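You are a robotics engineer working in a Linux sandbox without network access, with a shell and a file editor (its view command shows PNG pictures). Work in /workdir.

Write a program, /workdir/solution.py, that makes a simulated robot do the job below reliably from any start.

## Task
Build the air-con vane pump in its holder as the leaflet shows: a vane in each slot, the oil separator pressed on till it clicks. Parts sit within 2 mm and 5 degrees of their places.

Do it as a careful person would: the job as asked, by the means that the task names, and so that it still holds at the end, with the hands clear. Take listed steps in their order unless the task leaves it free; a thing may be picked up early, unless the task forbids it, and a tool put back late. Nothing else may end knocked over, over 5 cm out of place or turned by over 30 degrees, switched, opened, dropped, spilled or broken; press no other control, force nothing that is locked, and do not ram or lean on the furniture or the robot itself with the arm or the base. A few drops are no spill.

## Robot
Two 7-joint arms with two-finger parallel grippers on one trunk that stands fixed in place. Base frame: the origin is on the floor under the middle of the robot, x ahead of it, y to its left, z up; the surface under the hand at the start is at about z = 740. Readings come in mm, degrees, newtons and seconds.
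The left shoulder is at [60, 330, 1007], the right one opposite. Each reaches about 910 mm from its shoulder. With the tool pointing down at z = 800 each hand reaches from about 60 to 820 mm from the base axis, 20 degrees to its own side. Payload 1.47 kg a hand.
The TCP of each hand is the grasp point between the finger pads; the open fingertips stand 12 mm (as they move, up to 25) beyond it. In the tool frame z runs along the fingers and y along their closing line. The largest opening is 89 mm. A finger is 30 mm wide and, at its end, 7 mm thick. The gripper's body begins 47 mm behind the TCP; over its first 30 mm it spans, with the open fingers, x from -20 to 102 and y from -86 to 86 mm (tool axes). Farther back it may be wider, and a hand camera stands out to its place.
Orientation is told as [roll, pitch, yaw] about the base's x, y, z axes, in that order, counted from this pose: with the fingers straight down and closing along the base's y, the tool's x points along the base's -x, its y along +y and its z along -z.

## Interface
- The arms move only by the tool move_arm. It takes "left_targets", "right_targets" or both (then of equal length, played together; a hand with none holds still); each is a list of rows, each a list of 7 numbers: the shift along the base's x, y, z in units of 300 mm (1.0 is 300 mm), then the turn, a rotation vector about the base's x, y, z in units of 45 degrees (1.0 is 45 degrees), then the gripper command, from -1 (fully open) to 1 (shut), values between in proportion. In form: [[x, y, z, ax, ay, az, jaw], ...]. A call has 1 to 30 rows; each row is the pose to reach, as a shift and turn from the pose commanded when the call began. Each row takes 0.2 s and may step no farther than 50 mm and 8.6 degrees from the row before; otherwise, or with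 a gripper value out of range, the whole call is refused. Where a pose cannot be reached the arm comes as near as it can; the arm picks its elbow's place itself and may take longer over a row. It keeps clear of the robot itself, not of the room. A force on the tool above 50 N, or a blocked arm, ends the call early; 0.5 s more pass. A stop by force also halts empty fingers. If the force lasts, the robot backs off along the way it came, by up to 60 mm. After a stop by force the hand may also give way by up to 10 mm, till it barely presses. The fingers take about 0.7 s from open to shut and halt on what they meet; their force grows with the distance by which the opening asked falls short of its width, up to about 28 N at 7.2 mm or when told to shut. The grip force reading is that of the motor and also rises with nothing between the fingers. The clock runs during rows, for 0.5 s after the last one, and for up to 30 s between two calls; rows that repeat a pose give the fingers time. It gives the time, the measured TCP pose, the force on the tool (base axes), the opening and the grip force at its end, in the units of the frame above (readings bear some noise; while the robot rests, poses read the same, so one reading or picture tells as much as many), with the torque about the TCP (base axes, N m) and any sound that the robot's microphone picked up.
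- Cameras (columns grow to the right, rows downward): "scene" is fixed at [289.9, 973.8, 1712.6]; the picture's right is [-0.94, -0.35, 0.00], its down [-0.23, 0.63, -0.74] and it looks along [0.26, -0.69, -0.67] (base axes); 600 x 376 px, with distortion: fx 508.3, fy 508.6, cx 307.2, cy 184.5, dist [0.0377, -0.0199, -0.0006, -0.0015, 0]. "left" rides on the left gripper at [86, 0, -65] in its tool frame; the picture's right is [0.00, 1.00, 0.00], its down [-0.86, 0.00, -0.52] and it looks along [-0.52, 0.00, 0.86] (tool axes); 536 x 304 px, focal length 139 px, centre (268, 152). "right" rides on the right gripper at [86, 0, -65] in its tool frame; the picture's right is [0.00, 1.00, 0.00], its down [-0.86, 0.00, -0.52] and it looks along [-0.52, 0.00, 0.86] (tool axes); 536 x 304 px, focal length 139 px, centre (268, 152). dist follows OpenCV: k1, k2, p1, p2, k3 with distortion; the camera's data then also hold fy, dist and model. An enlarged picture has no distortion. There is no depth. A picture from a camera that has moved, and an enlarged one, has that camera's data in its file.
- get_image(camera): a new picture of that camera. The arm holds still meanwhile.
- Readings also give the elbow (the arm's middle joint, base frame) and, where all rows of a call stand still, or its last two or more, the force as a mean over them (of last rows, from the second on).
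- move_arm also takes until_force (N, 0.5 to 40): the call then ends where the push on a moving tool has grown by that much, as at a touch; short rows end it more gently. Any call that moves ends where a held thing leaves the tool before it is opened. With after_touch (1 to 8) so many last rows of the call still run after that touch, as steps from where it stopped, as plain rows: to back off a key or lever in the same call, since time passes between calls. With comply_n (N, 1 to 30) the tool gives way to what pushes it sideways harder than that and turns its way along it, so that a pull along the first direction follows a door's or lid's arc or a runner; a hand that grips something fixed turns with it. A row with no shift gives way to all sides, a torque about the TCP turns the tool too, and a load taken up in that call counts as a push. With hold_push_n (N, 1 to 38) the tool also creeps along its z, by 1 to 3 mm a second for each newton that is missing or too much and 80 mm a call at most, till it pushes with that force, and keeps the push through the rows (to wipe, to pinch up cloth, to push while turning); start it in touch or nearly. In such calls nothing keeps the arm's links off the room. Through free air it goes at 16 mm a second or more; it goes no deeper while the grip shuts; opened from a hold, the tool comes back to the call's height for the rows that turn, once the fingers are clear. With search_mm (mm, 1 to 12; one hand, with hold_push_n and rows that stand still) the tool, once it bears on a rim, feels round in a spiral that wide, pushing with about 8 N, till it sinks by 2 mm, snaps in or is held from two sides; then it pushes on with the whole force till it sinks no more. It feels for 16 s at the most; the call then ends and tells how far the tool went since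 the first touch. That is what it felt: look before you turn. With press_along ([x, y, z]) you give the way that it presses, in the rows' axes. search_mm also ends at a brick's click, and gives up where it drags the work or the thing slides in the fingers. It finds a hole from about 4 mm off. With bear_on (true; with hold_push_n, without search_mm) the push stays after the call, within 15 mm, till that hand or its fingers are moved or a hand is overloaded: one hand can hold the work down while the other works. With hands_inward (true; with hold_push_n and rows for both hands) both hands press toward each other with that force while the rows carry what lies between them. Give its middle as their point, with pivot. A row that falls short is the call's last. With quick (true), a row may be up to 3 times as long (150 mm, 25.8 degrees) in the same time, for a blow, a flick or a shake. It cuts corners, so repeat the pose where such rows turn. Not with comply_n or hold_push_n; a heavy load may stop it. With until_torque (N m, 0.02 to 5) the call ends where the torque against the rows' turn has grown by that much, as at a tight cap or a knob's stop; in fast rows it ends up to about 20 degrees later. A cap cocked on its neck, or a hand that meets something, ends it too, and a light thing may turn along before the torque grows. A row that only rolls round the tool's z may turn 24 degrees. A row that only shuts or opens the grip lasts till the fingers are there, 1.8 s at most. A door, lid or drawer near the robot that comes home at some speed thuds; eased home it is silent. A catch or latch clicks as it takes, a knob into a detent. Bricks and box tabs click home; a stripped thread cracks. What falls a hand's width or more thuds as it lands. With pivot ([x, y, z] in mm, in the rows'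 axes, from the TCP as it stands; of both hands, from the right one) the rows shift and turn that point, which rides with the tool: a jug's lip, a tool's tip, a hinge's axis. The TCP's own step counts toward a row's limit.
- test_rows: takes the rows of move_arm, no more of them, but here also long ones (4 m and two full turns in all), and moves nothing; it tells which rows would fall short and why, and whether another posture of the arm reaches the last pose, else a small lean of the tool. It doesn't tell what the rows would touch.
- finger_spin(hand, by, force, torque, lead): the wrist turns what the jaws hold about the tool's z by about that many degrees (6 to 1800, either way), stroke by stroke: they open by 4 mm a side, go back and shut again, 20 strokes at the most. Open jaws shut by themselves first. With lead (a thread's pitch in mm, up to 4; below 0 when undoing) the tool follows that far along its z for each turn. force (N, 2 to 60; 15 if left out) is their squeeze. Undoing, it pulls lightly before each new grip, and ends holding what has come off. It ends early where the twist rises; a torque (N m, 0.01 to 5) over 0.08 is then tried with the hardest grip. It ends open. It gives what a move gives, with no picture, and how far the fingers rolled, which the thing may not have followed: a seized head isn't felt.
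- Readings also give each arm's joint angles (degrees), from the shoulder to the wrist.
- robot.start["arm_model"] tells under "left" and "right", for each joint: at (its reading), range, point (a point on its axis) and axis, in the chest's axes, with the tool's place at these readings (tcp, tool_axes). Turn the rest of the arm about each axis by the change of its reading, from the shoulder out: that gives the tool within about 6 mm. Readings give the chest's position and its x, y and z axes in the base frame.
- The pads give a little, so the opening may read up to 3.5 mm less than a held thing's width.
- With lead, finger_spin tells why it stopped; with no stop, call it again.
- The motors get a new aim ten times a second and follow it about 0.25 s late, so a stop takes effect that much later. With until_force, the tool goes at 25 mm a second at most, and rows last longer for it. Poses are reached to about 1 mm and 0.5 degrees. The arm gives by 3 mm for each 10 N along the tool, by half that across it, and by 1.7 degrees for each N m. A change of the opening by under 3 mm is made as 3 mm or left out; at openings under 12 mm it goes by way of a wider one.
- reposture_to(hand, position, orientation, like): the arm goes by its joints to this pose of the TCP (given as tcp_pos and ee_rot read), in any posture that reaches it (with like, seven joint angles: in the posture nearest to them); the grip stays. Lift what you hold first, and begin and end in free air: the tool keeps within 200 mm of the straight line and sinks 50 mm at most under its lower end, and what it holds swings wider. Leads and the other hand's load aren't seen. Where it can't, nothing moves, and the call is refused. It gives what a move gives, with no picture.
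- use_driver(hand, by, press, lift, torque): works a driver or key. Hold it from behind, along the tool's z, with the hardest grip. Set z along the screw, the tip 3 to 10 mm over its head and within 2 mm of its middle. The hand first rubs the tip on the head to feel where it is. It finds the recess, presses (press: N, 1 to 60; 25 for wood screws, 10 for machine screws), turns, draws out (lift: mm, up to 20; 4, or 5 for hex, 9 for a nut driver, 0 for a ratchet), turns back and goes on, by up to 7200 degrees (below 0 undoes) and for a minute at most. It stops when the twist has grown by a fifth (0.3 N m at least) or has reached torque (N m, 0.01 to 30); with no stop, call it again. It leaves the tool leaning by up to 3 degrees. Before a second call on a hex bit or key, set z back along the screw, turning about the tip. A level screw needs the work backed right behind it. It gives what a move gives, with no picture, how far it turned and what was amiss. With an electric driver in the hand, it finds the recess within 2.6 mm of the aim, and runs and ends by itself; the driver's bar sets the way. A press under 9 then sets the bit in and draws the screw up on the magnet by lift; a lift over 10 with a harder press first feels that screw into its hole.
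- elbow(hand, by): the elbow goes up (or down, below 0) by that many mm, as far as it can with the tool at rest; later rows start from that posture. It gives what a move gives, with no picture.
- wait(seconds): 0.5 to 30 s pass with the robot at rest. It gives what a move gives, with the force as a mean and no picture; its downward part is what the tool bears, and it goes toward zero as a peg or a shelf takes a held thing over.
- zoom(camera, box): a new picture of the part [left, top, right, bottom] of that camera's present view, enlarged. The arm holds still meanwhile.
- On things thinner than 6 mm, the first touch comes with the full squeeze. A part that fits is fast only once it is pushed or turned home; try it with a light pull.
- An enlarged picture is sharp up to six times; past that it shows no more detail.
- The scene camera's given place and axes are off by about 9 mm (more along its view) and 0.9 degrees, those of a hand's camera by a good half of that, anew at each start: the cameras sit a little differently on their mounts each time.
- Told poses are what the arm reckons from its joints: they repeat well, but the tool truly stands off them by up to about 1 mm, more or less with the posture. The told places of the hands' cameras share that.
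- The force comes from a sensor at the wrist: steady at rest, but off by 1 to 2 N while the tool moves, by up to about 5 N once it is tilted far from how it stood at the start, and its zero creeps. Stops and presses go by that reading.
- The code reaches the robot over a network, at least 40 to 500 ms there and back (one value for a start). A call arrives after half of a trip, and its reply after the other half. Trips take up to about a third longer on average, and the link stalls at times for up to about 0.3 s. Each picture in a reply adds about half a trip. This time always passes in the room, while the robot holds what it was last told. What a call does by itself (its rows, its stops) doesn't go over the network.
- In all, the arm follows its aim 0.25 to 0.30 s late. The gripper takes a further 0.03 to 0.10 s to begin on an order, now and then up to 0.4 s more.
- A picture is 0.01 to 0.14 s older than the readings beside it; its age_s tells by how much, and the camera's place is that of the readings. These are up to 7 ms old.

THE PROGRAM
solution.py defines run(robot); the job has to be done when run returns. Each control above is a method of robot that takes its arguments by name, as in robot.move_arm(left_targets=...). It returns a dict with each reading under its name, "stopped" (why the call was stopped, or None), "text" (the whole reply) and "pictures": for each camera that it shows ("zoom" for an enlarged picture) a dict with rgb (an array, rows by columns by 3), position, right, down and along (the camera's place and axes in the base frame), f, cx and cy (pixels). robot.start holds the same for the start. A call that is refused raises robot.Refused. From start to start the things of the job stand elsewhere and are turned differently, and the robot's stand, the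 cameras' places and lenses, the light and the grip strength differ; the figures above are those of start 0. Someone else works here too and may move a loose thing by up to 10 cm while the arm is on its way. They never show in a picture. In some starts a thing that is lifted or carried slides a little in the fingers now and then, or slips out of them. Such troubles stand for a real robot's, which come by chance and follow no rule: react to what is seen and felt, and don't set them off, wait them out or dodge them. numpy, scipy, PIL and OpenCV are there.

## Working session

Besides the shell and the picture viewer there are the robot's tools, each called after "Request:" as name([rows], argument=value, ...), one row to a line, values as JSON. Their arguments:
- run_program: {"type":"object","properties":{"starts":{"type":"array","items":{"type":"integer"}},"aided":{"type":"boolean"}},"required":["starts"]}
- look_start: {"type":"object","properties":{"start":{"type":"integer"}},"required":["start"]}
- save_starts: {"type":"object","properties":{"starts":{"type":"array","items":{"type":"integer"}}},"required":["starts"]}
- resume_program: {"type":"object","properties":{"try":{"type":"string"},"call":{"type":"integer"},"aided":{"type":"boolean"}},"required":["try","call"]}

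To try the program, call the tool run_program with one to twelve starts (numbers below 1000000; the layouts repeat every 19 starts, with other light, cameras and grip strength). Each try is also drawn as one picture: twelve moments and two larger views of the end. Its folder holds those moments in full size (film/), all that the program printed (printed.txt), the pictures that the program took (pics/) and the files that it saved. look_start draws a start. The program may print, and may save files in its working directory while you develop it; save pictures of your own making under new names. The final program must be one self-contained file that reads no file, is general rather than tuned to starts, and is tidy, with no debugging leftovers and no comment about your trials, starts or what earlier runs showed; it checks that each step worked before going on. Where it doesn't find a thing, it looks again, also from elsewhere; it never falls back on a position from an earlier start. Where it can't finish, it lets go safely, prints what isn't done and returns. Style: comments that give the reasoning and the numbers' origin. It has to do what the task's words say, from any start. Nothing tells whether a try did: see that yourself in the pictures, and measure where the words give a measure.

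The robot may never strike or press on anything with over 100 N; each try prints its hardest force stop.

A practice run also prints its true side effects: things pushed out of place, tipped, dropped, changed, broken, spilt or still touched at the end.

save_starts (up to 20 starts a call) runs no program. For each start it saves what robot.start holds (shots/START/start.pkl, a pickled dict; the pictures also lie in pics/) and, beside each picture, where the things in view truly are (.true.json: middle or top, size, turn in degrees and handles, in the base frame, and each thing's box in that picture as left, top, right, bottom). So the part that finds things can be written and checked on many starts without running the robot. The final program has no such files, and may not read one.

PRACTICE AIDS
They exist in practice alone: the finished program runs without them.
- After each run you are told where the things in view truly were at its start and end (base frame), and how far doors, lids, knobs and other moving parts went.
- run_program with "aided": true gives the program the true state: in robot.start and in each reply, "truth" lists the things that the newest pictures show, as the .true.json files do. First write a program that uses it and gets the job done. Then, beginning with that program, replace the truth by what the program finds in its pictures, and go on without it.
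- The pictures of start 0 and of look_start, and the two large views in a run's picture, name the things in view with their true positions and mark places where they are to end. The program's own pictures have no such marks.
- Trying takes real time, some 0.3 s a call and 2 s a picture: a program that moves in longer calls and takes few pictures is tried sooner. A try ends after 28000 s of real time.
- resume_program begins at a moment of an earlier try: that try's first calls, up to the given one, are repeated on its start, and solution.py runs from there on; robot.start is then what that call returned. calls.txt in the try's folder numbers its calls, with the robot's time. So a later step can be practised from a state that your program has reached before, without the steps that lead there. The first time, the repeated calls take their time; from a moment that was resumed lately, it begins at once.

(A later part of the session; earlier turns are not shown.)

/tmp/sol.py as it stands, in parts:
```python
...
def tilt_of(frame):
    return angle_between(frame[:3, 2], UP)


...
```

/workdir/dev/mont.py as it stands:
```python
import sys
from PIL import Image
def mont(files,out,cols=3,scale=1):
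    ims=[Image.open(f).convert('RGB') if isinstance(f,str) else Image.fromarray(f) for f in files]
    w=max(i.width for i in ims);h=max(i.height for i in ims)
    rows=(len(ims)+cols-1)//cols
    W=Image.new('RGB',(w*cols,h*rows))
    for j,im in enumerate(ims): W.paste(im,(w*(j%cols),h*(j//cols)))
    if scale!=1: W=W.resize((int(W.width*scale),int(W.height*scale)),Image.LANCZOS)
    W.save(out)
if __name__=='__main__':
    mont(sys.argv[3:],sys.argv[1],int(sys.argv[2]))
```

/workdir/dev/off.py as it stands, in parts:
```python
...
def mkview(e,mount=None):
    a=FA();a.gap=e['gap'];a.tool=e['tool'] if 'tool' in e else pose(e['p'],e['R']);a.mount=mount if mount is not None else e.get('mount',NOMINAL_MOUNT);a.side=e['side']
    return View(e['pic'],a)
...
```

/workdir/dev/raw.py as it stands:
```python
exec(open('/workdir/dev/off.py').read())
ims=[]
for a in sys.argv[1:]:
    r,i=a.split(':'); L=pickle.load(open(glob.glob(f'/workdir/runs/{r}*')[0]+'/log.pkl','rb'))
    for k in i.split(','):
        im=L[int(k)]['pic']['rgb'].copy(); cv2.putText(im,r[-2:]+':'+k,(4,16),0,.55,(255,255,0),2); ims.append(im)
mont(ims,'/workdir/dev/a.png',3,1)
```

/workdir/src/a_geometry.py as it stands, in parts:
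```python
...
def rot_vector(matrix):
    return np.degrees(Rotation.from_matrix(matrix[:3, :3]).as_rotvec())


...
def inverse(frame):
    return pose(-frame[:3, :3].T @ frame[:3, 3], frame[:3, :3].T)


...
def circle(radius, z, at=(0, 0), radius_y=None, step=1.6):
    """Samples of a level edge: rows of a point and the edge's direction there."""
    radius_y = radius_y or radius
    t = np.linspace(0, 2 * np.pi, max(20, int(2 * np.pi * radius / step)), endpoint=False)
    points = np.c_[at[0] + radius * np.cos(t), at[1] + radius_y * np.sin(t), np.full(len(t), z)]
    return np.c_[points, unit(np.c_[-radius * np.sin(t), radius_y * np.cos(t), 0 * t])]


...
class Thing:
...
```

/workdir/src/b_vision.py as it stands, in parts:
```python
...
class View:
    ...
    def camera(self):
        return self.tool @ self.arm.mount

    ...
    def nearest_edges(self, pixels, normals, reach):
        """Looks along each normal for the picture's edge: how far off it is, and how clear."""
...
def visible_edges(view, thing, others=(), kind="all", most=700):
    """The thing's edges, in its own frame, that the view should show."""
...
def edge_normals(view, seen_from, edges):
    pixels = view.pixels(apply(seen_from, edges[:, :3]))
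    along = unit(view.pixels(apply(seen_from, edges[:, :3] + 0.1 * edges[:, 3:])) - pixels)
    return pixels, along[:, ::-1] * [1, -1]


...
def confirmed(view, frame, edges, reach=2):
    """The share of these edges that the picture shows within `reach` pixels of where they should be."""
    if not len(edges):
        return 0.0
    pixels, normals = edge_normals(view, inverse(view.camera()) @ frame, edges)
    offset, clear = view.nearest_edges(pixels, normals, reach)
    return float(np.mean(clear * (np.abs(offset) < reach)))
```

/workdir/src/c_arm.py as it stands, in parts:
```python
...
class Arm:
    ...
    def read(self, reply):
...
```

```bash
cd /workdir && ls runs | tail -20 && grep -nE "rotor|TROUBLE" runs/019_start84/log.txt | cut -c1-220 | head -50 && cat dev/show.py && cat dev/off.py
```

```text
016_start69
016_start70
016_start72
017_start58
017_start66
017_start69
017_start70
017_start72
018_start77
018_start78
018_start79
018_start80
018_start81
018_start85
019_start104
019_start80
019_start82
019_start84
019_start86
019_start87
38:[106s c62 v18] patch [505.61  34.45 780.  ] 988 (0.38 [531.94  -1.53 790.41] 0.00 ['rotor'])
49:[137s c72 v22] patch [505.41 -39.86 780.  ] 893 (0.36 [529.15 -15.68 788.5 ] 0.00 ['rotor'])
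53:[145s c77 v24] patch [542.15 -38.64 780.  ] 2011 (0.66 [538.12  -9.93 798.3 ] 0.00 ['rotor'])
208:[347s c220 v38] TROUBLE the cylinder isn't where it was
247:[412s c263 v46] measure rotor [538.76 -10.07 750.64] [-0.    0.   40.85] 0.35
248:[412s c263 v46] TROUBLE the rotor isn't where it was
253:[420s c269 v48] patch [542.46  -8.39 780.  ] 2077 (0.47 [538.91 -10.03 798.26] 0.00 ['rotor'])
255:[426s c272 v49] measure rotor [538.64 -10.1  750.64] [ 0.   -0.   40.83] 0.40
256:[426s c272 v49] TROUBLE the rotor isn't where it was
261:[433s c278 v51] patch [542.62  -8.23 780.  ] 2080 (0.48 [538.98  -9.85 798.25] 0.00 ['rotor'])
263:[439s c281 v52] measure rotor [538.56 -10.15 750.64] [ 0.   -0.   40.87] 0.36
264:[439s c281 v52] TROUBLE the rotor isn't where it was
269:[446s c287 v54] patch [542.64  -8.6  780.  ] 2078 (0.47 [539.08 -10.08 798.25] 0.00 ['rotor'])
271:[453s c290 v55] measure rotor [538.69 -10.09 750.64] [-0.    0.   40.69] 0.38
272:[453s c290 v55] TROUBLE the rotor isn't where it was
277:[460s c296 v57] patch [542.48  -8.63 780.  ] 2084 (0.47 [539.02 -10.27 798.25] 0.00 ['rotor'])
279:[466s c299 v58] measure rotor [538.49 -10.08 750.64] [-0.   -0.   40.91] 0.35
280:[466s c299 v58] TROUBLE the rotor isn't where it was
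285:[473s c305 v60] patch [542.59  -8.28 780.  ] 2106 (0.46 [538.94 -10.02 798.26] 0.00 ['rotor'])
287:[480s c308 v61] measure rotor [538.74  -9.94 750.65] [-0.   0.  40.9] 0.40
288:[480s c308 v61] TROUBLE the rotor isn't where it was
293:[487s c314 v63] patch [542.73  -8.55 780.  ] 2096 (0.47 [539.05 -10.21 798.25] 0.00 ['rotor'])
295:[493s c317 v64] measure rotor [538.83 -10.05 750.64] [-0.    0.   40.94] 0.38
296:[493s c317 v64] TROUBLE the rotor isn't where it was
301:[500s c323 v66] patch [542.89  -8.44 780.  ] 2082 (0.47 [539.17 -10.16 798.26] 0.00 ['rotor'])
303:[507s c326 v67] measure rotor [538.86  -9.94 750.64] [-0.    0.   40.87] 0.36
304:[507s c326 v67] TROUBLE the rotor isn't where it was
"""show.py run_dir v1 v2 ... : overlays of the last fit(s) of those views -> dev/a.png"""
exec(open('/workdir/dev/off.py').read())
d=glob.glob(f'/workdir/runs/{sys.argv[1]}*')[0]
L=pickle.load(open(d+'/log.pkl','rb'))
ids=[];raw=False;cols=4;k=1
for a in sys.argv[2:]:
    if a=='raw': raw=True
    elif a[0]=='c': cols=int(a[1:])
    elif a[0]=='k': k=int(a[1:])
    elif '-' in a: ids+=range(int(a.split('-')[0]),int(a.split('-')[1])+1)
    else: ids.append(int(a))
ims=[]
for i in ids:
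    if i>=len(L): break
    e=L[i];v=mkview(e);im=cv2.resize(v.rgb,None,fx=k,fy=k,interpolation=cv2.INTER_CUBIC)
    if not raw:
        last={}
        for f in e['fits']:
            n=f['before'][0][0]
            if n not in last or len(e['fits'])<8 or f['share']>last[n]['share']: last[n]=f
        if len(e['fits'])>=8: last={0:max(last.values(),key=lambda f:f['share'])}
        for f,c in zip(last.values(),[(0,255,0),(0,200,255),(255,255,0),(255,0,255)]):
            mv=f['after']@inverse(f['before'][0][1])
            ts=[Thing('',globals()[n],mv@p) for n,p in f['before']];os_=[Thing('',globals()[n],p) for n,p in f['others']]
            for t in ts:
                ed=visible_edges(v,t,[*ts,*os_])
                for p in v.project(apply(t.pose,ed[:,:3])):
                    cv2.circle(im,tuple(np.round((p+.5)*k*16-8).astype(int)),10,c,-1,cv2.LINE_AA,4)
    cv2.putText(im,str(i),(4,16),0,.55,(255,255,0),2);ims.append(im)
mont(ims,'/workdir/dev/a.png',cols,min(1,1700/(536*k*cols)))
"""offline helpers"""
import glob,json,pickle,sys,numpy as np,cv2
sys.path.insert(0,'/workdir/dev')
from mont import mont
np.set_printoptions(precision=2,suppress=True,linewidth=200)
src=''.join(open(f).read() for f in sorted(glob.glob('/workdir/src/*.py')))
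open('/tmp/sol.py','w').write(src)
exec(compile(src,'/tmp/sol.py','exec'))
class FA: pass
def mkview(e,mount=None):
    a=FA();a.gap=e['gap'];a.tool=e['tool'] if 'tool' in e else pose(e['p'],e['R']);a.mount=mount if mount is not None else e.get('mount',NOMINAL_MOUNT);a.side=e['side']
    return View(e['pic'],a)
def truth(start):
    T={}
    for f in glob.glob(f'/workdir/shots/{start%19}/pics/*.true.json'):
        for t in json.load(open(f))['things']: T[t['name']]=t
    return T
HEADS={1:(697,90),4:(697,90)}
def head_of(start):
    T=truth(start)
    if 'compressor front head' in T: return np.array(T['compressor front head']['centre'][:2])
    return np.array(HEADS[start%19],float)
def draw(view,things,k=2,others=(),img=None):
    im=cv2.resize(view.rgb if img is None else img,None,fx=k,fy=k,interpolation=cv2.INTER_CUBIC)
    for t in things:
        e=visible_edges(view,t,[o for o in [*things,*others] if o is not t])
        for p in view.project(apply(t.pose,e[:,:3])):
            cv2.circle(im,tuple(np.round((p+.5)*k*16-8).astype(int)),12,(0,255,0),-1,cv2.LINE_AA,4)
    return im
```

```bash
cd /workdir && python3 dev/show.py 019_start84 46-49
```

```text
(no output)
```

View /workdir/dev/a.png

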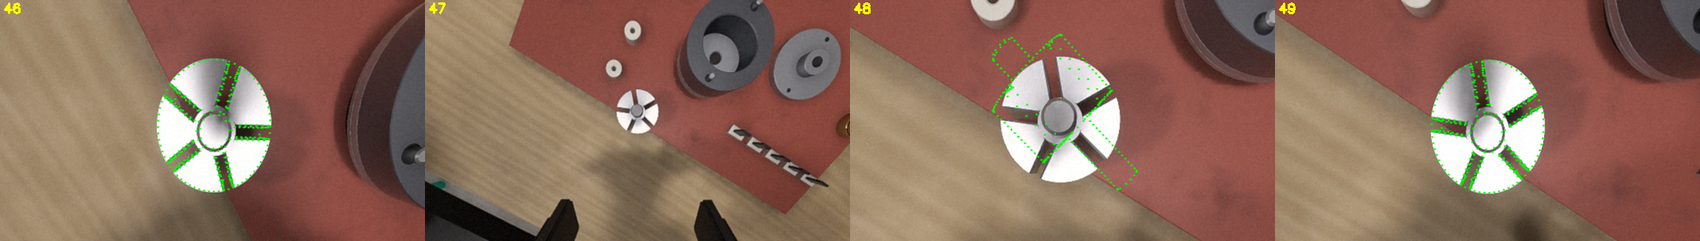

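```bash
cd /workdir && cat > dev/edges.py <<'EOF'
"""edges.py run v : per-edge confirmation of the last fit"""
exec(open('/workdir/dev/off.py').read())
d=glob.glob(f'/workdir/runs/{sys.argv[1]}*')[0]
L=pickle.load(open(d+'/log.pkl','rb'))
ims=[]
for i in map(int,sys.argv[2:]):
    e=L[i];v=mkview(e);f=e['fits'][-1]
    n=f['before'][0][0];t=Thing('',globals()[n],f['after']);os_=[Thing('',globals()[n],p) for n,p in f['others']]
    ed=visible_edges(v,t,os_)
    px,nr=edge_normals(v,inverse(v.camera())@t.pose,ed)
    off,cl=v.nearest_edges(px,nr,1.5)
    ok=cl*(np.abs(off)<1)
    for z in np.unique(np.round(ed[:,2],1)):
        m=np.round(ed[:,2],1)==z
        if m.sum()>6: print(i,z,m.sum(),round(ok[m].mean(),2),round(cl[m].mean(),2),round(np.abs(off[m]).mean(),2))
    lo=np.maximum(px.min(0).astype(int)-12,0);hi=px.max(0).astype(int)+12
    k=4
    im=cv2.resize(v.rgb[lo[1]:hi[1],lo[0]:hi[0]],None,fx=k,fy=k,interpolation=cv2.INTER_CUBIC)
    for p,o in zip(px,ok):
        cv2.circle(im,tuple(np.round((p-lo+.5)*k*16-8).astype(int)),20,(0,255,0) if o>.5 else (0,80,255),-1,cv2.LINE_AA,4)
    ims.append(cv2.resize(im,(760,int(760*im.shape[0]/im.shape[1]))))
H=max(i.shape[0] for i in ims)
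cv2.imwrite('/workdir/dev/a.png',np.hstack([np.pad(i,((0,H-i.shape[0]),(0,0),(0,0))) for i in ims])[...,::-1])
EOF
python3 dev/edges.py 019_start84 46 49
```

```text
46 40.0 62 0.25 0.4 1.78
46 75.4 60 0.1 0.99 1.51
46 76.0 125 0.48 0.95 0.88
46 92.8 14 0.95 0.95 0.21
46 94.0 11 0.94 0.94 0.49
49 40.0 62 0.26 0.38 1.65
49 75.4 60 0.15 0.97 1.45
49 76.0 125 0.47 0.95 0.92
49 92.8 14 0.97 0.97 0.16
49 94.0 11 0.99 0.99 0.42
```

View /workdir/dev/a.png

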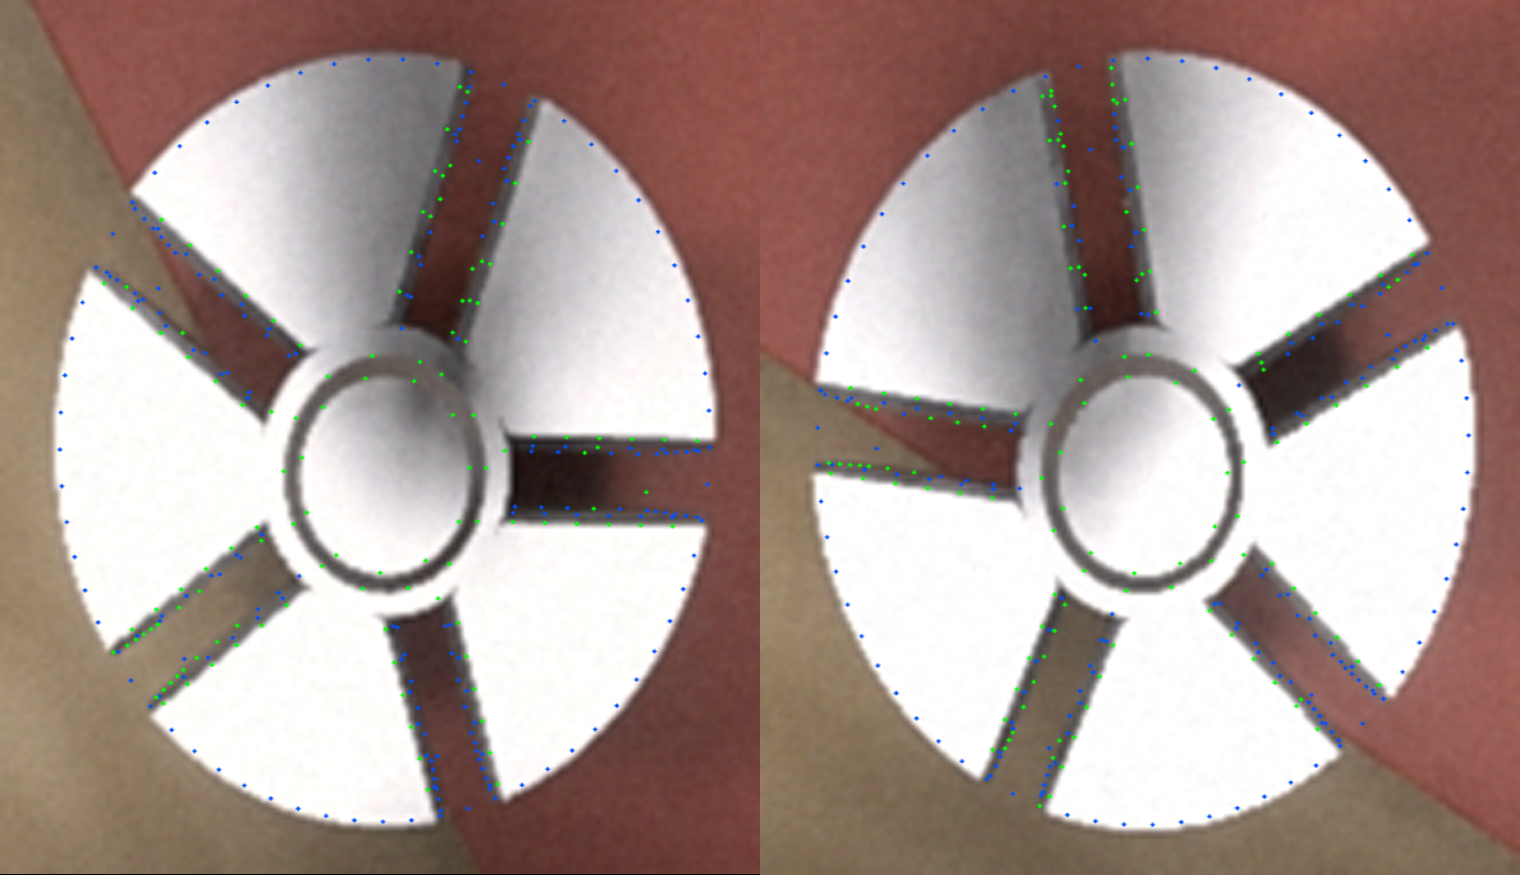

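```bash
cd /workdir && cat > dev/meas.py <<'EOF'
exec(open('/workdir/dev/off.py').read())
import re
rows=[]
for d in sorted(glob.glob('/workdir/runs/01[5-9]_*')):
    try: L=pickle.load(open(d+'/log.pkl','rb'))
    except Exception: continue
    for line in open(d+'/log.txt'):
        m=re.match(r'\[\d+s c\d+ v(\d+)\] measure (\D+?)( \d)? \[.* ([\d.]+)$',line)
        if not m: continue
        i=int(m[1]);e=L[i];v=mkview(e);f=e['fits'][-1]
        n=f['before'][0][0];t=Thing('',globals()[n],f['after']);os_=[Thing('',globals()[n],p) for n,p in f['others']]
        ed=visible_edges(v,t,os_)
        rows.append((n,float(m[4]),confirmed(v,t.pose,ed,2),confirmed(v,t.pose,ed,3),d[-11:].split('/')[-1],i,round(tilt_of(t.pose))))
pickle.dump(rows,open('/tmp/meas.pkl','wb'))
for n in sorted({r[0] for r in rows}):
    R=sorted([r for r in rows if r[0]==n],key=lambda r:r[1])
    print(n,len(R),'median',np.median([r[1:4] for r in R],axis=0))
    for r in R[:14]:
        if r[1]<0.55: print('   ',r[1],round(r[2],2),round(r[3],2),*r[4:])
EOF
python3 dev/meas.py
```

```text
CYLINDER 102 median [0.78 0.94 0.96]
    0.09 0.16 0.2 018_start77 42 0
    0.1 0.16 0.2 019_start86 35 0
    0.11 0.18 0.24 016_start66 30 0
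    0.19 0.29 0.35 019_start84 38 0
    0.49 0.88 0.95 016_start72 42 0
    0.5 0.83 0.92 017_start66 36 0
PIN 54 median [0.73 0.84 0.89]
PLATE 24 median [0.83 0.96 0.97]
    0.49 0.77 0.97 018_start80 63 0
ROTOR 63 median [0.5  0.77 0.89]
    0.12 0.2 0.25 018_start81 39 0
    0.35 0.72 0.88 019_start84 46 0
    0.35 0.71 0.91 019_start84 58 0
    0.36 0.7 0.88 019_start84 52 0
    0.36 0.71 0.88 019_start84 67 0
    0.38 0.74 0.89 019_start84 55 0
    0.38 0.71 0.9 019_start84 64 0
    0.39 0.6 0.85 018_start78 38 0
    0.4 0.67 0.83 019_start80 44 0
    0.4 0.74 0.91 019_start84 49 0
    0.4 0.74 0.9 019_start84 61 0
    0.41 0.68 0.82 019_start80 47 0
    0.41 0.66 0.81 019_start80 50 0
    0.41 0.68 0.85 019_start80 53 0
SEPARATOR 37 median [0.71 0.79 0.87]
    0.04 0.08 0.1 019_start82 86 0
    0.3 0.38 0.48 017_start70 114 7
    0.32 0.39 0.49 017_start70 132 7
    0.32 0.4 0.48 017_start70 167 7
    0.33 0.41 0.48 017_start70 149 7
    0.34 0.4 0.48 017_start70 202 7
    0.35 0.42 0.51 017_start70 96 7
    0.35 0.4 0.5 017_start70 185 7
    0.54 0.81 0.87 018_start79 76 0
VANE 200 median [0.68 0.85 0.9 ]
    0.1 0.14 0.16 016_start70 56 0
    0.2 0.36 0.41 019_start86 49 0
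    0.26 0.32 0.36 019_start86 54 1
    0.27 0.44 0.48 018_start81 70 1
    0.28 0.34 0.42 017_start66 82 1
    0.33 0.46 0.52 018_start81 62 1
    0.35 0.5 0.54 017_start72 81 0
    0.35 0.5 0.57 018_start81 68 1
    0.36 0.48 0.53 017_start58 76 0
    0.37 0.49 0.55 017_start69 73 0
    0.38 0.51 0.55 017_start69 75 0
    0.38 0.44 0.52 017_start72 71 0
    0.38 0.45 0.53 017_start72 73 0
    0.38 0.45 0.53 017_start72 77 1
```

```bash
cd /workdir && python3 - <<'EOF'
import pickle
rows=pickle.load(open('/tmp/meas.pkl','rb'))
for n in ('VANE','PIN','SEPARATOR','ROTOR'):
    R=sorted([r for r in rows if r[0]==n and r[4][-11:].lstrip('_')[:3] in('018','019','18_','19_')],key=lambda r:r[3])
    print(n,len(R),[(r[1],round(r[3],2),r[4],r[5]) for r in R[:9]])
EOF
python3 dev/raw.py 019_start86:49,54 018_start81:62,68 017_start70:114,132; cp dev/a.png dev/b.png; python3 dev/show.py 017_start70 96 114 132 149 c4
```

```text
VANE 84 [(0.26, 0.36, '019_start86', 54), (0.2, 0.41, '019_start86', 49), (0.41, 0.48, '019_start86', 63), (0.27, 0.48, '018_start81', 70), (0.33, 0.52, '018_start81', 62), (0.4, 0.54, '018_start81', 60), (0.42, 0.56, '018_start81', 66), (0.35, 0.57, '018_start81', 68), (0.51, 0.6, '018_start81', 64)]
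PIN 24 [(0.59, 0.78, '019_start86', 22), (0.57, 0.79, '019_start84', 25), (0.64, 0.81, '018_start77', 31), (0.62, 0.81, '018_start81', 22), (0.64, 0.83, '019_start86', 28), (0.67, 0.83, '019_start84', 31), (0.73, 0.85, '018_start77', 25), (0.64, 0.85, '019_start80', 24), (0.73, 0.86, '018_start79', 23)]
SEPARATOR 20 [(0.04, 0.1, '019_start82', 86), (0.72, 0.85, '19_start104', 69), (0.54, 0.87, '018_start79', 76), (0.82, 0.9, '018_start77', 91), (0.61, 0.92, '018_start80', 69), (0.72, 0.93, '018_start79', 75), (0.87, 0.94, '018_start78', 74), (0.75, 0.94, '019_start82', 90), (0.79, 0.94, '019_start82', 85)]
ROTOR 39 [(0.12, 0.25, '018_start81', 39), (0.49, 0.65, '018_start81', 44), (0.51, 0.74, '018_start81', 45), (0.41, 0.81, '019_start80', 59), (0.41, 0.81, '019_start80', 50), (0.41, 0.81, '019_start80', 56), (0.49, 0.82, '018_start81', 51), (0.41, 0.82, '019_start80', 47), (0.48, 0.83, '018_start77', 53)]
```

View /workdir/dev/b.png

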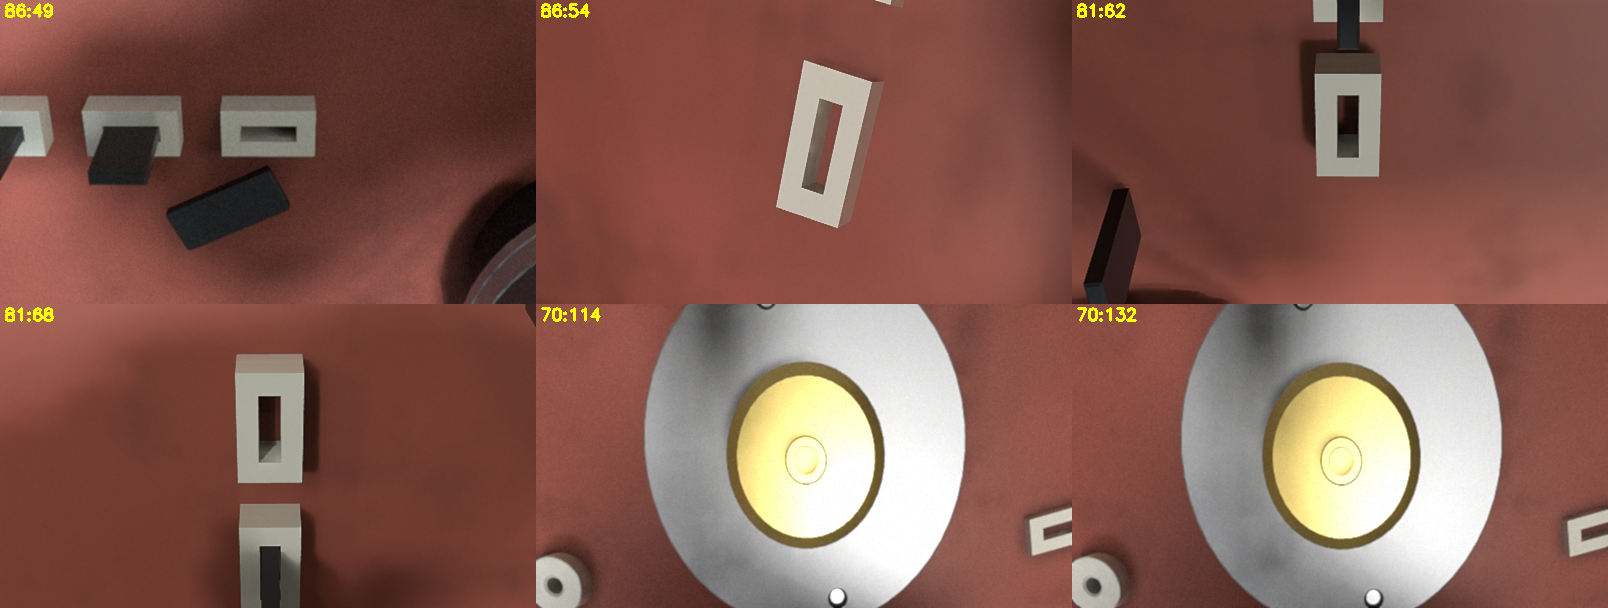

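View /workdir/dev/a.png

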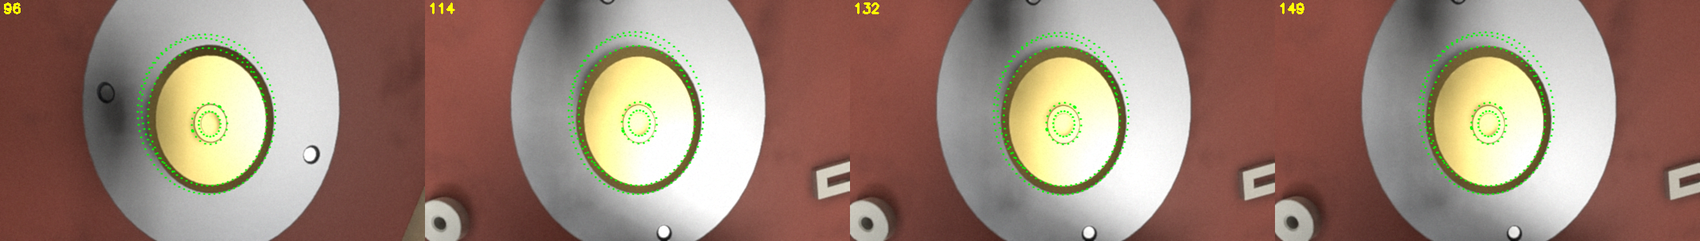

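```bash
cd /workdir && grep -nE "" runs/019_start86/log.txt | sed -n 255,420p | grep -vE "joints allow|changed by as much" | cut -c1-230 | head -130
```

```text
256:[442s c268 v44] lifted 14.00 [-0.3  0.3 -4.6] [-0.05 -0.02 -0.03]
259:[447s c272 v45] in hand [-0.82  0.27 -0.07 -0.12  0.31 -0.11] 0.56 14.00 [-0.1  0.2 -4.9]
260:[447s c272 v45] free [ 0.1   0.79 -1.82 -0.46  0.22 -0.5 ] 0.78
263:[453s c276 v46] pump [-0.38  0.13  0.03  0.    0.    0.04] 0.72
268:[460s c280 v46] down [ 0.4   0.19 -0.09  0.03  0.09 -0.37] [-1.5  0.2  0.6] [-0.2   0.06 -0.05] short -0.09
272:[466s c285 v47] pump [ 0.05 -0.    0.09  0.    0.    0.08] 0.73
273:[466s c285 v47] inspect rotor [-0.    0.01 -0.27 -0.08  0.11 -1.25] 0.68
274:[466s c285 v47] plan vane 1 left [ 7.5   0.   48.75] 0.00 16 4
277:[482s c289 v48] measure vane 1 [596.62 -60.53 752.07] [ 0.79  0.6  89.9 ] 0.61
285:[492s c297 v48] gripped vane 1 4.10 4 [-0.1  0.   0.1]
287:[494s c298 v48] lifted 4.10 [-0.1  0.1 -0.3] [-0.01 -0.03 -0.01]
290:[497s c300 v48] TROUBLE the vane 1 has slipped out of the fingers
294:[505s c305 v49] measure vane 1 [596.79 -60.57 752.11] [-0.1  -0.3  90.16] 0.20
296:[515s c310 v51] patch [625.96 -63.24 780.  ] 240 (0.93 [626.64 -73.39 753.87] 90.00 ['vane 1'])
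299:[525s c314 v52] measure vane 1 [618.47 -56.09 753.9 ] [88.24 20.82 20.82] 0.65
300:[525s c314 v52] plan vane 1 right [ 0.  23.7 32.5] 90.00 0 15
302:[531s c317 v53] measure vane 1 [617.98 -55.78 753.94] [88.26 20.72 20.72] 0.77
307:[540s c322 v53] gripped vane 1 14.90 15 [-0.1  0.5  1.5]
309:[542s c323 v53] lifted 14.90 [-0.1  0.3  0.2] [-0.06  0.   -0.03]
310:[542s c323 v53] passing [ 7.5   0.   48.75] 0.00 45.00 45.00
313:[554s c325 v53] TROUBLE the vane 1 has slipped out of the fingers
317:[560s c330 v54] measure vane 1 [596.6  -59.95 752.21] [ 1.31  0.75 90.32] 0.26
320:[569s c336 v56] patch [576.19  -4.24 780.  ] 94 (0.91 [577.64  -0.13 759.34] 90.00 ['vane 1'])
323:[578s c340 v57] measure vane 1 [588.93 -14.52 759.36] [-94.92  48.22  94.92] 0.55
324:[578s c340 v57] plan vane 1 left [-17.45  12.    17.75] 90.00 0 35.50
326:[588s c343 v58] measure vane 1 [588.58 -14.24 759.42] [-94.81  48.34  94.81] 0.93
331:[596s c348 v58] gripped vane 1 35.60 35.50 [-0.6  0.7  4. ]
333:[598s c349 v58] lifted 35.60 [-0.2  0.3 -0.4] [-0.03 -0.05  0.  ]
334:[598s c349 v58] TROUBLE the vane 1 can't change hands as it is held
338:[615s c354 v58] TROUBLE the left arm didn't get there: stopped in row 7 (left hand): the arm was blocked (hand on something outside); the commanded pose is now the measured one
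348:[638s c365 v59] measure vane 1 [459.49  57.28 747.38] [ 73.58 -66.41  73.58] 0.76
349:[638s c365 v59] plan vane 1 left [18.13 -0.    3.  ] 90.00 0 4
351:[643s c368 v60] measure vane 1 [459.61  57.67 747.36] [ 73.55 -66.43  73.55] 0.84
356:[652s c373 v60] gripped vane 1 4.10 4 [-0.3  0.  -0.1]
358:[653s c374 v60] lifted 4.10 [-0.1  0.1 -0.4] [-0.01 -0.03  0.  ]
359:[653s c374 v60] passing [-7.06  0.   50.6 ] 8.00 49.00 41.00
364:[673s c382 v62] offered [10.65  0.62  4.42 -0.2  -1.4  -0.68] 0.52
372:[685s c390 v62] gripped vane 1 0.00 4 [0.  0.8 0. ]
374:[686s c391 v62] TROUBLE the fingers didn't shut on the vane 1
384:[710s c402 v63] measure vane 1 [597.04 -60.83 752.19] [ 0.91 -0.6  89.9 ] 0.41
386:[718s c407 v65] patch [459.82  40.82 780.  ] 88 (0.88 [461.55  39.13 747.35] 90.00 ['vane 1'])
388:[723s c410 v66] measure vane 1 [445.91  29.87 747.36] [-23.9   87.68  23.9 ] 0.62
389:[723s c410 v66] plan vane 1 right [-18.14   0.     3.  ] 90.00 0 4
393:[735s c415 v67] measure vane 1 [445.38  29.99 747.36] [-24.26  87.61  24.26] 0.80
398:[743s c420 v67] gripped vane 1 4.10 4 [0.1 0.8 0.6]
400:[745s c421 v67] lifted 4.10 [-0.1  0.8  0.4] [-0.13  0.   -0.04]
401:[745s c421 v67] passing [ 7.5  -0.   48.75] 0.00 44.95 44.95
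406:[768s c429 v69] offered [ -0.37   0.1   -0.17   0.04 -20.53  -0.02] 0.66
414:[782s c437 v69] gripped vane 1 4.10 4 [-2.5 -0.9  0.1]
420:[796s c444 v70] in hand [-0.12 -0.47 -0.   -0.17  0.    0.  ] 0.46 4.10 [ 0.   0.2 -0.1]
```

```bash
cd /workdir && sed -n 334,348p runs/019_start86/log.txt | cut -c1-420; grep -E "^(349|35[0-9]|36[01]) " runs/019_start86/joints.txt | cut -c1-200; grep -E "^ ?35[0-9]" runs/019_start86/calls.txt | cut -c1-160; python3 dev/show.py 019_start86 60 61 62 63 c4 k2
```

```text
[598s c349 v58] TROUBLE the vane 1 can't change hands as it is held
[602s c350 v58]    # move_arm left joints allow a turn about the tool's z of: [80.0, -300.0]
[612s c353 v58]    # move_arm left joints allow a turn about the tool's z of: [10.0, -330.0]
[615s c354 v58]    # move_arm left joints allow a turn about the tool's z of: [10.0, -330.0] the left wrist leant on something, up to 19 N stopped in row 7 (left hand): the arm was blocked (hand on something outside); the commanded pose is now the measured one
[615s c354 v58] TROUBLE the left arm didn't get there: stopped in row 7 (left hand): the arm was blocked (hand on something outside); the commanded pose is now the measured one
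[617s c355 v58]    # move_arm left joints allow a turn about the tool's z of: [30.0, -320.0] the left wrist leant on something, up to 12 N
[624s c356 v58]    # move_arm left joints allow a turn about the tool's z of: [30.0, -320.0]
[626s c357 v58]    # move_arm left joints allow a turn about the tool's z of: [80.0, -350.0]
[628s c358 v58]    # move_arm left joints allow a turn about the tool's z of: [80.0, -350.0] stopped in row 5 (left hand): the force on the tool changed by as much as was asked; the commanded pose now lies on the row's line, as far along as the tool got
[630s c359 v58]    # move_arm left joints allow a turn about the tool's z of: [80.0, -350.0]
[631s c360 v58]    # move_arm left joints allow a turn about the tool's z of: [80.0, -320.0]
[633s c361 v58]    # move_arm left joints allow a turn about the tool's z of: [80.0, -320.0]
[634s c362 v58]    # move_arm left joints allow a turn about the tool's z of: [80.0, -310.0]
[636s c363 v58]    # move_arm left joints allow a turn about the tool's z of: [70.0, -310.0]
[638s c365 v59] measure vane 1 [459.49  57.28 747.38] [ 73.58 -66.41  73.58] 0.76
349 move_arm [569, -6, 795] [20, 40, 17, 92, -14, 50, -102] [267, 239, 1201] [400, -380, 959] [13, -26, -19, 142, -9, 63, 0] [-16, -365, 1293]
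350 move_arm [569, -6, 891] [19, 32, 19, 87, -11, 62, -104] [242, 250, 1229] [400, -380, 959] [13, -26, -19, 142, -9, 63, 0] [-16, -365, 1293]
351 reposture_to [569, -7, 891] [32, 31, 2, 87, -1, 62, -110] [225, 224, 1231] [400, -380, 959] [13, -26, -19, 142, -9, 63, 0] [-16, -365, 1293]
352 reposture_to [569, -7, 891] [45, 32, -15, 87, 9, 62, -116] [209, 199, 1229] [400, -380, 959] [13, -26, -19, 142, -9, 63, 0] [-16, -365, 1293]
353 move_arm [399, 100, 1132] [1, 41, 24, 132, 121, 161, -143] [287, 304, 1198] [400, -380, 959] [13, -26, -19, 142, -9, 63, 0] [-16, -365, 1292]
354 move_arm [400, 101, 1024] [-16, 72, 38, 117, 84, 144, -161] [349, 379, 1060] [400, -380, 959] [13, -26, -19, 142, -9, 63, 0] [-16, -365, 1293]
355 move_arm [399, 100, 1156] [-28, 53, 54, 132, 102, 139, -152] [304, 409, 1158] [400, -380, 959] [13, -26, -19, 142, -9, 63, 0] [-16, -365, 1293]
356 move_arm [447, 43, 909] [-8, 6, 41, 122, 11, 51, -144] [135, 306, 1294] [400, -380, 959] [13, -26, -19, 142, -9, 63, 0] [-16, -365, 1293]
357 move_arm [449, 39, 778] [4, 24, 33, 124, -22, 37, -122] [219, 290, 1255] [400, -380, 959] [13, -26, -19, 142, -9, 63, 0] [-16, -365, 1293]
358 move_arm [450, 39, 765] [5, 26, 32, 124, -24, 35, -121] [227, 288, 1250] [400, -380, 959] [13, -26, -19, 142, -9, 63, 0] [-16, -365, 1293]
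359 move_arm [450, 39, 765] [5, 26, 32, 124, -24, 35, -121] [227, 288, 1250] [400, -380, 959] [13, -26, -19, 142, -9, 63, 0] [-16, -365, 1293]
360 move_arm [450, 39, 821] [1, 19, 37, 124, -17, 42, -126] [194, 296, 1271] [400, -380, 959] [13, -26, -19, 142, -9, 63, 0] [-16, -365, 1293]
361 move_arm [450, 39, 820] [1, 19, 37, 124, -17, 42, -125] [195, 296, 1270] [400, -380, 959] [13, -26, -19, 142, -9, 63, 0] [-16, -365, 1293]
350 602.1 s move_arm
351 604.0 s reposture_to
352 605.3 s reposture_to
353 612.1 s move_arm
354 614.7 s move_arm
355 616.7 s move_arm
356 624.1 s move_arm
357 626.5 s move_arm
358 628.3 s move_arm
359 629.5 s move_arm
```

View /workdir/dev/a.png

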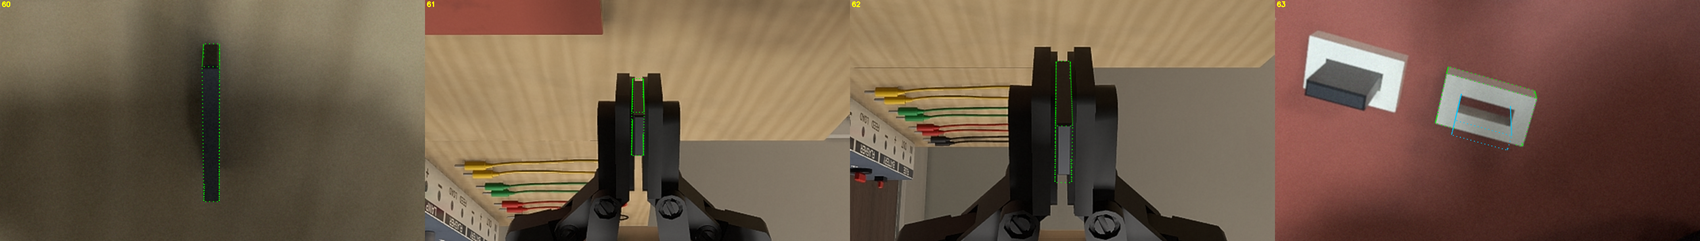

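```bash
cd /workdir && grep -E "offered" runs/01[5-9]_*/log.txt | cut -c1-150; echo; grep -E "\] slid" runs/01[7-9]_*/log.txt | cut -c1-150 | awk '{print}' | head -70
```

```text
runs/017_start66/log.txt:[429s c264 v47] offered [ 1.13  0.07  1.21  0.63 -0.35 -0.41] 0.65
runs/017_start70/log.txt:[808s c576 v91] offered [ 1.12 -1.76 -1.2  -0.33 -0.86  0.12] 0.44
runs/018_start81/log.txt:[474s c268 v47] offered [ 1.46 -0.75  3.3   0.31  0.41 -0.43] 0.52
runs/019_start86/log.txt:[673s c382 v62] offered [10.65  0.62  4.42 -0.2  -1.4  -0.68] 0.52
runs/019_start86/log.txt:[768s c429 v69] offered [ -0.37   0.1   -0.17   0.04 -20.53  -0.02] 0.66

runs/017_start58/log.txt:[425s c298 v51] slid [-0.19 -0.19 -0.74  0.09 -0.04  0.  ] 0.58
runs/017_start58/log.txt:[593s c407 v66] slid [-0.56  0.06 -2.09 -0.05 -0.03 -0.  ] 0.56
runs/017_start66/log.txt:[644s c398 v65] slid [ 1.25  0.35 -0.91  0.68 -1.59 -0.02] 0.66
runs/017_start66/log.txt:[718s c446 v72] slid [-0.   -0.22 -2.85  0.44  0.56  0.02] 0.61
runs/017_start69/log.txt:[240s c156 v32] slid [-1.2  -0.47  5.45 -0.2   3.78 -0.01] 0.48
runs/017_start69/log.txt:[452s c296 v49] slid [ 0.01 -0.72 -1.31 -0.16 -0.16  0.  ] 0.61
runs/017_start70/log.txt:[416s c295 v51] slid [ 0.03  0.19  0.77 -0.37  0.59 -0.01] 0.61
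runs/017_start70/log.txt:[470s c329 v56] slid [3.   0.15 0.63 0.32 0.76 0.01] 0.49
runs/017_start70/log.txt:[494s c344 v59] slid [-1.37 -0.02 -1.22  0.07  0.27  0.  ] 0.47
runs/017_start70/log.txt:[548s c384 v66] slid [-4.67 -0.35 -2.32 -0.05  1.16 -0.  ] 0.53
runs/017_start70/log.txt:[630s c450 v71] slid [-2.04  0.51 -0.71 -0.83 -4.76  0.02] 0.60
runs/017_start72/log.txt:[463s c307 v49] slid [-0.98  0.26 -1.09 -0.96  1.69 -0.05] 0.52
runs/017_start72/log.txt:[484s c322 v52] slid [ 0.22  0.14  0.55 -0.64  1.34 -0.03] 0.56
runs/017_start72/log.txt:[576s c384 v61] slid [-0.99  0.26 -1.62  0.34  0.53  0.01] 0.66
runs/018_start77/log.txt:[275s c177 v35] slid [-1.41  0.19  5.83 -0.09  5.37 -0.01] 0.49
runs/018_start77/log.txt:[553s c366 v59] slid [-1.02  0.28 -0.43  0.53  0.4   0.  ] 0.53
runs/018_start77/log.txt:[574s c383 v62] slid [-0.28 -0.11  0.06  0.44  0.34  0.01] 0.56
runs/018_start77/log.txt:[692s c465 v68] slid [-1.52 -0.02 -0.76  1.27  1.38  0.03] 0.57
runs/018_start77/log.txt:[718s c483 v71] slid [ 0.33 -0.09  0.78  0.26  0.24  0.01] 0.56
runs/018_start78/log.txt:[474s c303 v48] slid [ 0.4  -0.43 -0.73  0.56  1.23  0.01] 0.61
runs/018_start78/log.txt:[530s c340 v52] slid [-0.95 -0.53 -1.33  0.1   0.83  0.  ] 0.57
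runs/018_start78/log.txt:[588s c379 v56] slid [ 0.   -0.51 -1.26  0.58 -3.48 -0.02] 0.49
runs/018_start78/log.txt:[617s c399 v59] slid [ 0.39  0.01 -0.92 -0.46  4.59 -0.02] 0.51
runs/018_start78/log.txt:[681s c444 v63] slid [ 1.07 -0.46 -0.78  0.66 -2.23  0.  ] 0.53
runs/018_start79/log.txt:[170s c89 v25] slid [-1.75 -0.46 -0.79  0.3  -0.4   0.  ] 0.54
runs/018_start79/log.txt:[495s c302 v50] slid [ 0.32 -0.12 -1.29 -0.65 -0.45 -0.02] 0.62
runs/018_start79/log.txt:[555s c338 v54] slid [-0.89 -0.46 -1.33  0.13 -1.95 -0.  ] 0.59
runs/018_start79/log.txt:[621s c374 v58] slid [-1.02 -0.06 -1.53 -0.49  0.44 -0.01] 0.50
runs/018_start79/log.txt:[646s c390 v61] slid [ 0.08  0.02 -0.18 -0.17  0.24 -0.  ] 0.56
runs/018_start80/log.txt:[453s c327 v51] slid [ 0.81  0.11 -0.21 -0.13 -0.29 -0.  ] 0.66
runs/018_start81/log.txt:[575s c325 v55] slid [-0.71  0.82 -0.77 -0.28  0.9  -0.  ] 0.57
runs/018_start81/log.txt:[608s c344 v58] slid [-0.36 -0.05 -0.3   0.67 -0.14  0.  ] 0.68
runs/018_start85/log.txt:[479s c322 v51] slid [-1.07 -0.21 -1.51  0.    0.94  0.  ] 0.59
runs/018_start85/log.txt:[594s c400 v60] slid [-0.46 -0.02  0.16 -0.03  0.28  0.  ] 0.58
runs/019_start80/log.txt:[246s c161 v32] slid [-1.76 -0.06  0.15  0.59  0.76  0.02] 0.45
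runs/019_start80/log.txt:[664s c474 v80] slid [ 0.8   0.2  -1.08 -1.29  2.64 -0.03] 0.52
runs/019_start82/log.txt:[278s c169 v31] slid [-1.93  0.7  -0.24 -0.52  0.99  0.  ] 0.39
runs/019_start82/log.txt:[504s c322 v50] slid [-1.83 -0.04 -0.9   0.57 -0.21 -0.02] 0.47
runs/019_start82/log.txt:[526s c339 v53] slid [ 0.53 -0.07  1.55 -0.05  0.48  0.  ] 0.44
runs/019_start82/log.txt:[626s c410 v58] slid [-0.55  0.07  0.6   0.23 -0.08 -0.01] 0.46
runs/019_start82/log.txt:[648s c427 v61] slid [ 0.07 -0.05  0.45  0.15 -0.26 -0.  ] 0.43
runs/019_start82/log.txt:[762s c505 v68] slid [-1.54  0.48 -2.06  0.06  1.02  0.  ] 0.39
runs/019_start82/log.txt:[787s c520 v71] slid [ 1.4   0.04  1.16  0.18 -0.51  0.  ] 0.41
runs/019_start86/log.txt:[804s c448 v71] slid [-2.29 -0.67 -2.07  0.05 20.08  0.01] 0.68
runs/019_start86/log.txt:[971s c547 v81] slid [ 0.5   0.12  0.07  0.56  0.57 -0.  ] 0.56
runs/019_start87/log.txt:[455s c284 v46] slid [-0.01 -0.22 -0.41  0.73  0.29  0.02] 0.67
runs/019_start87/log.txt:[511s c319 v50] slid [ 0.7  -0.01 -0.63 -0.2  -0.75 -0.01] 0.64
runs/019_start87/log.txt:[536s c336 v53] slid [-0.41  0.01  0.32 -0.18  0.16 -0.  ] 0.61
runs/019_start87/log.txt:[598s c372 v57] slid [-0.8  -0.03  0.11  0.63 -1.59 -0.02] 0.52
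runs/019_start87/log.txt:[658s c408 v61] slid [-0.84 -0.2  -1.5   0.33 -2.44 -0.01] 0.62
runs/019_start87/log.txt:[718s c443 v65] slid [-0.06 -0.18 -0.44  0.95  0.97  0.02] 0.58
```

```bash
cd /workdir && cat > /tmp/t.py <<'EOF'
exec(open('/workdir/dev/off.py').read())
L=pickle.load(open('/workdir/runs/019_start86/log.pkl','rb'))
for i in (62,69,71):
    for f in L[i]['fits']:
        print(i,f['before'][0][0],f['before'][0][1][:3,3],f['after'][:3,3],rot_vector(f['after']),round(f['share'],2))
EOF
python3 /tmp/t.py; python3 dev/show.py 019_start86 68 69 70 71 c2 k2
```

```text
62 VANE [500.95  45.11 905.59] [500.05  47.51 905.2 ] [ 18.64 -16.43  88.63] 0.45
62 VANE [500.95  44.13 906.55] [500.12  44.91 906.24] [ 20.81 -18.7   88.03] 0.47
62 VANE [500.95  43.97 904.48] [500.02  46.25 904.42] [ 16.83 -14.52  88.88] 0.44
62 VANE [500.96  40.96 908.52] [500.35  42.95 908.84] [ 40.   -38.7   83.63] 0.51
62 VANE [500.35  42.95 908.84] [500.33  43.01 908.82] [ 39.99 -38.71  83.68] 0.52
69 VANE [500.69  25.63 903.03] [500.81  27.29 903.08] [-50.72  50.92  79.33] 0.66
69 VANE [500.7   29.89 905.35] [500.76  27.44 904.6 ] [-34.26  35.2   85.49] 0.58
69 VANE [500.69  27.95 903.13] [500.72  29.41 903.23] [-31.7   32.73  86.28] 0.61
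69 VANE [500.69  29.19 901.99] [500.72  29.46 903.21] [-31.63  32.68  86.31] 0.61
69 VANE [500.81  27.29 903.08] [500.8   27.39 903.08] [-50.65  50.98  79.44] 0.66
71 HEAD [646.01  38.45 798.37] [646.01  39.5  797.84] [ 0.    0.   -1.09] 0.68
71 VANE [610.15  -6.41 863.28] [609.54  -6.07 863.64] [  9.43 -19.15  51.31] 0.67
71 VANE [609.09  -7.76 863.18] [609.54  -6.07 863.64] [  9.42 -19.14  51.31] 0.67
71 VANE [608.03  -9.12 863.17] [609.28  -6.43 864.6 ] [  9.18 -18.75  51.34] 0.68
71 VANE [611.2   -5.06 861.97] [610.93  -4.46 862.18] [  9.27 -19.27  51.34] 0.48
```

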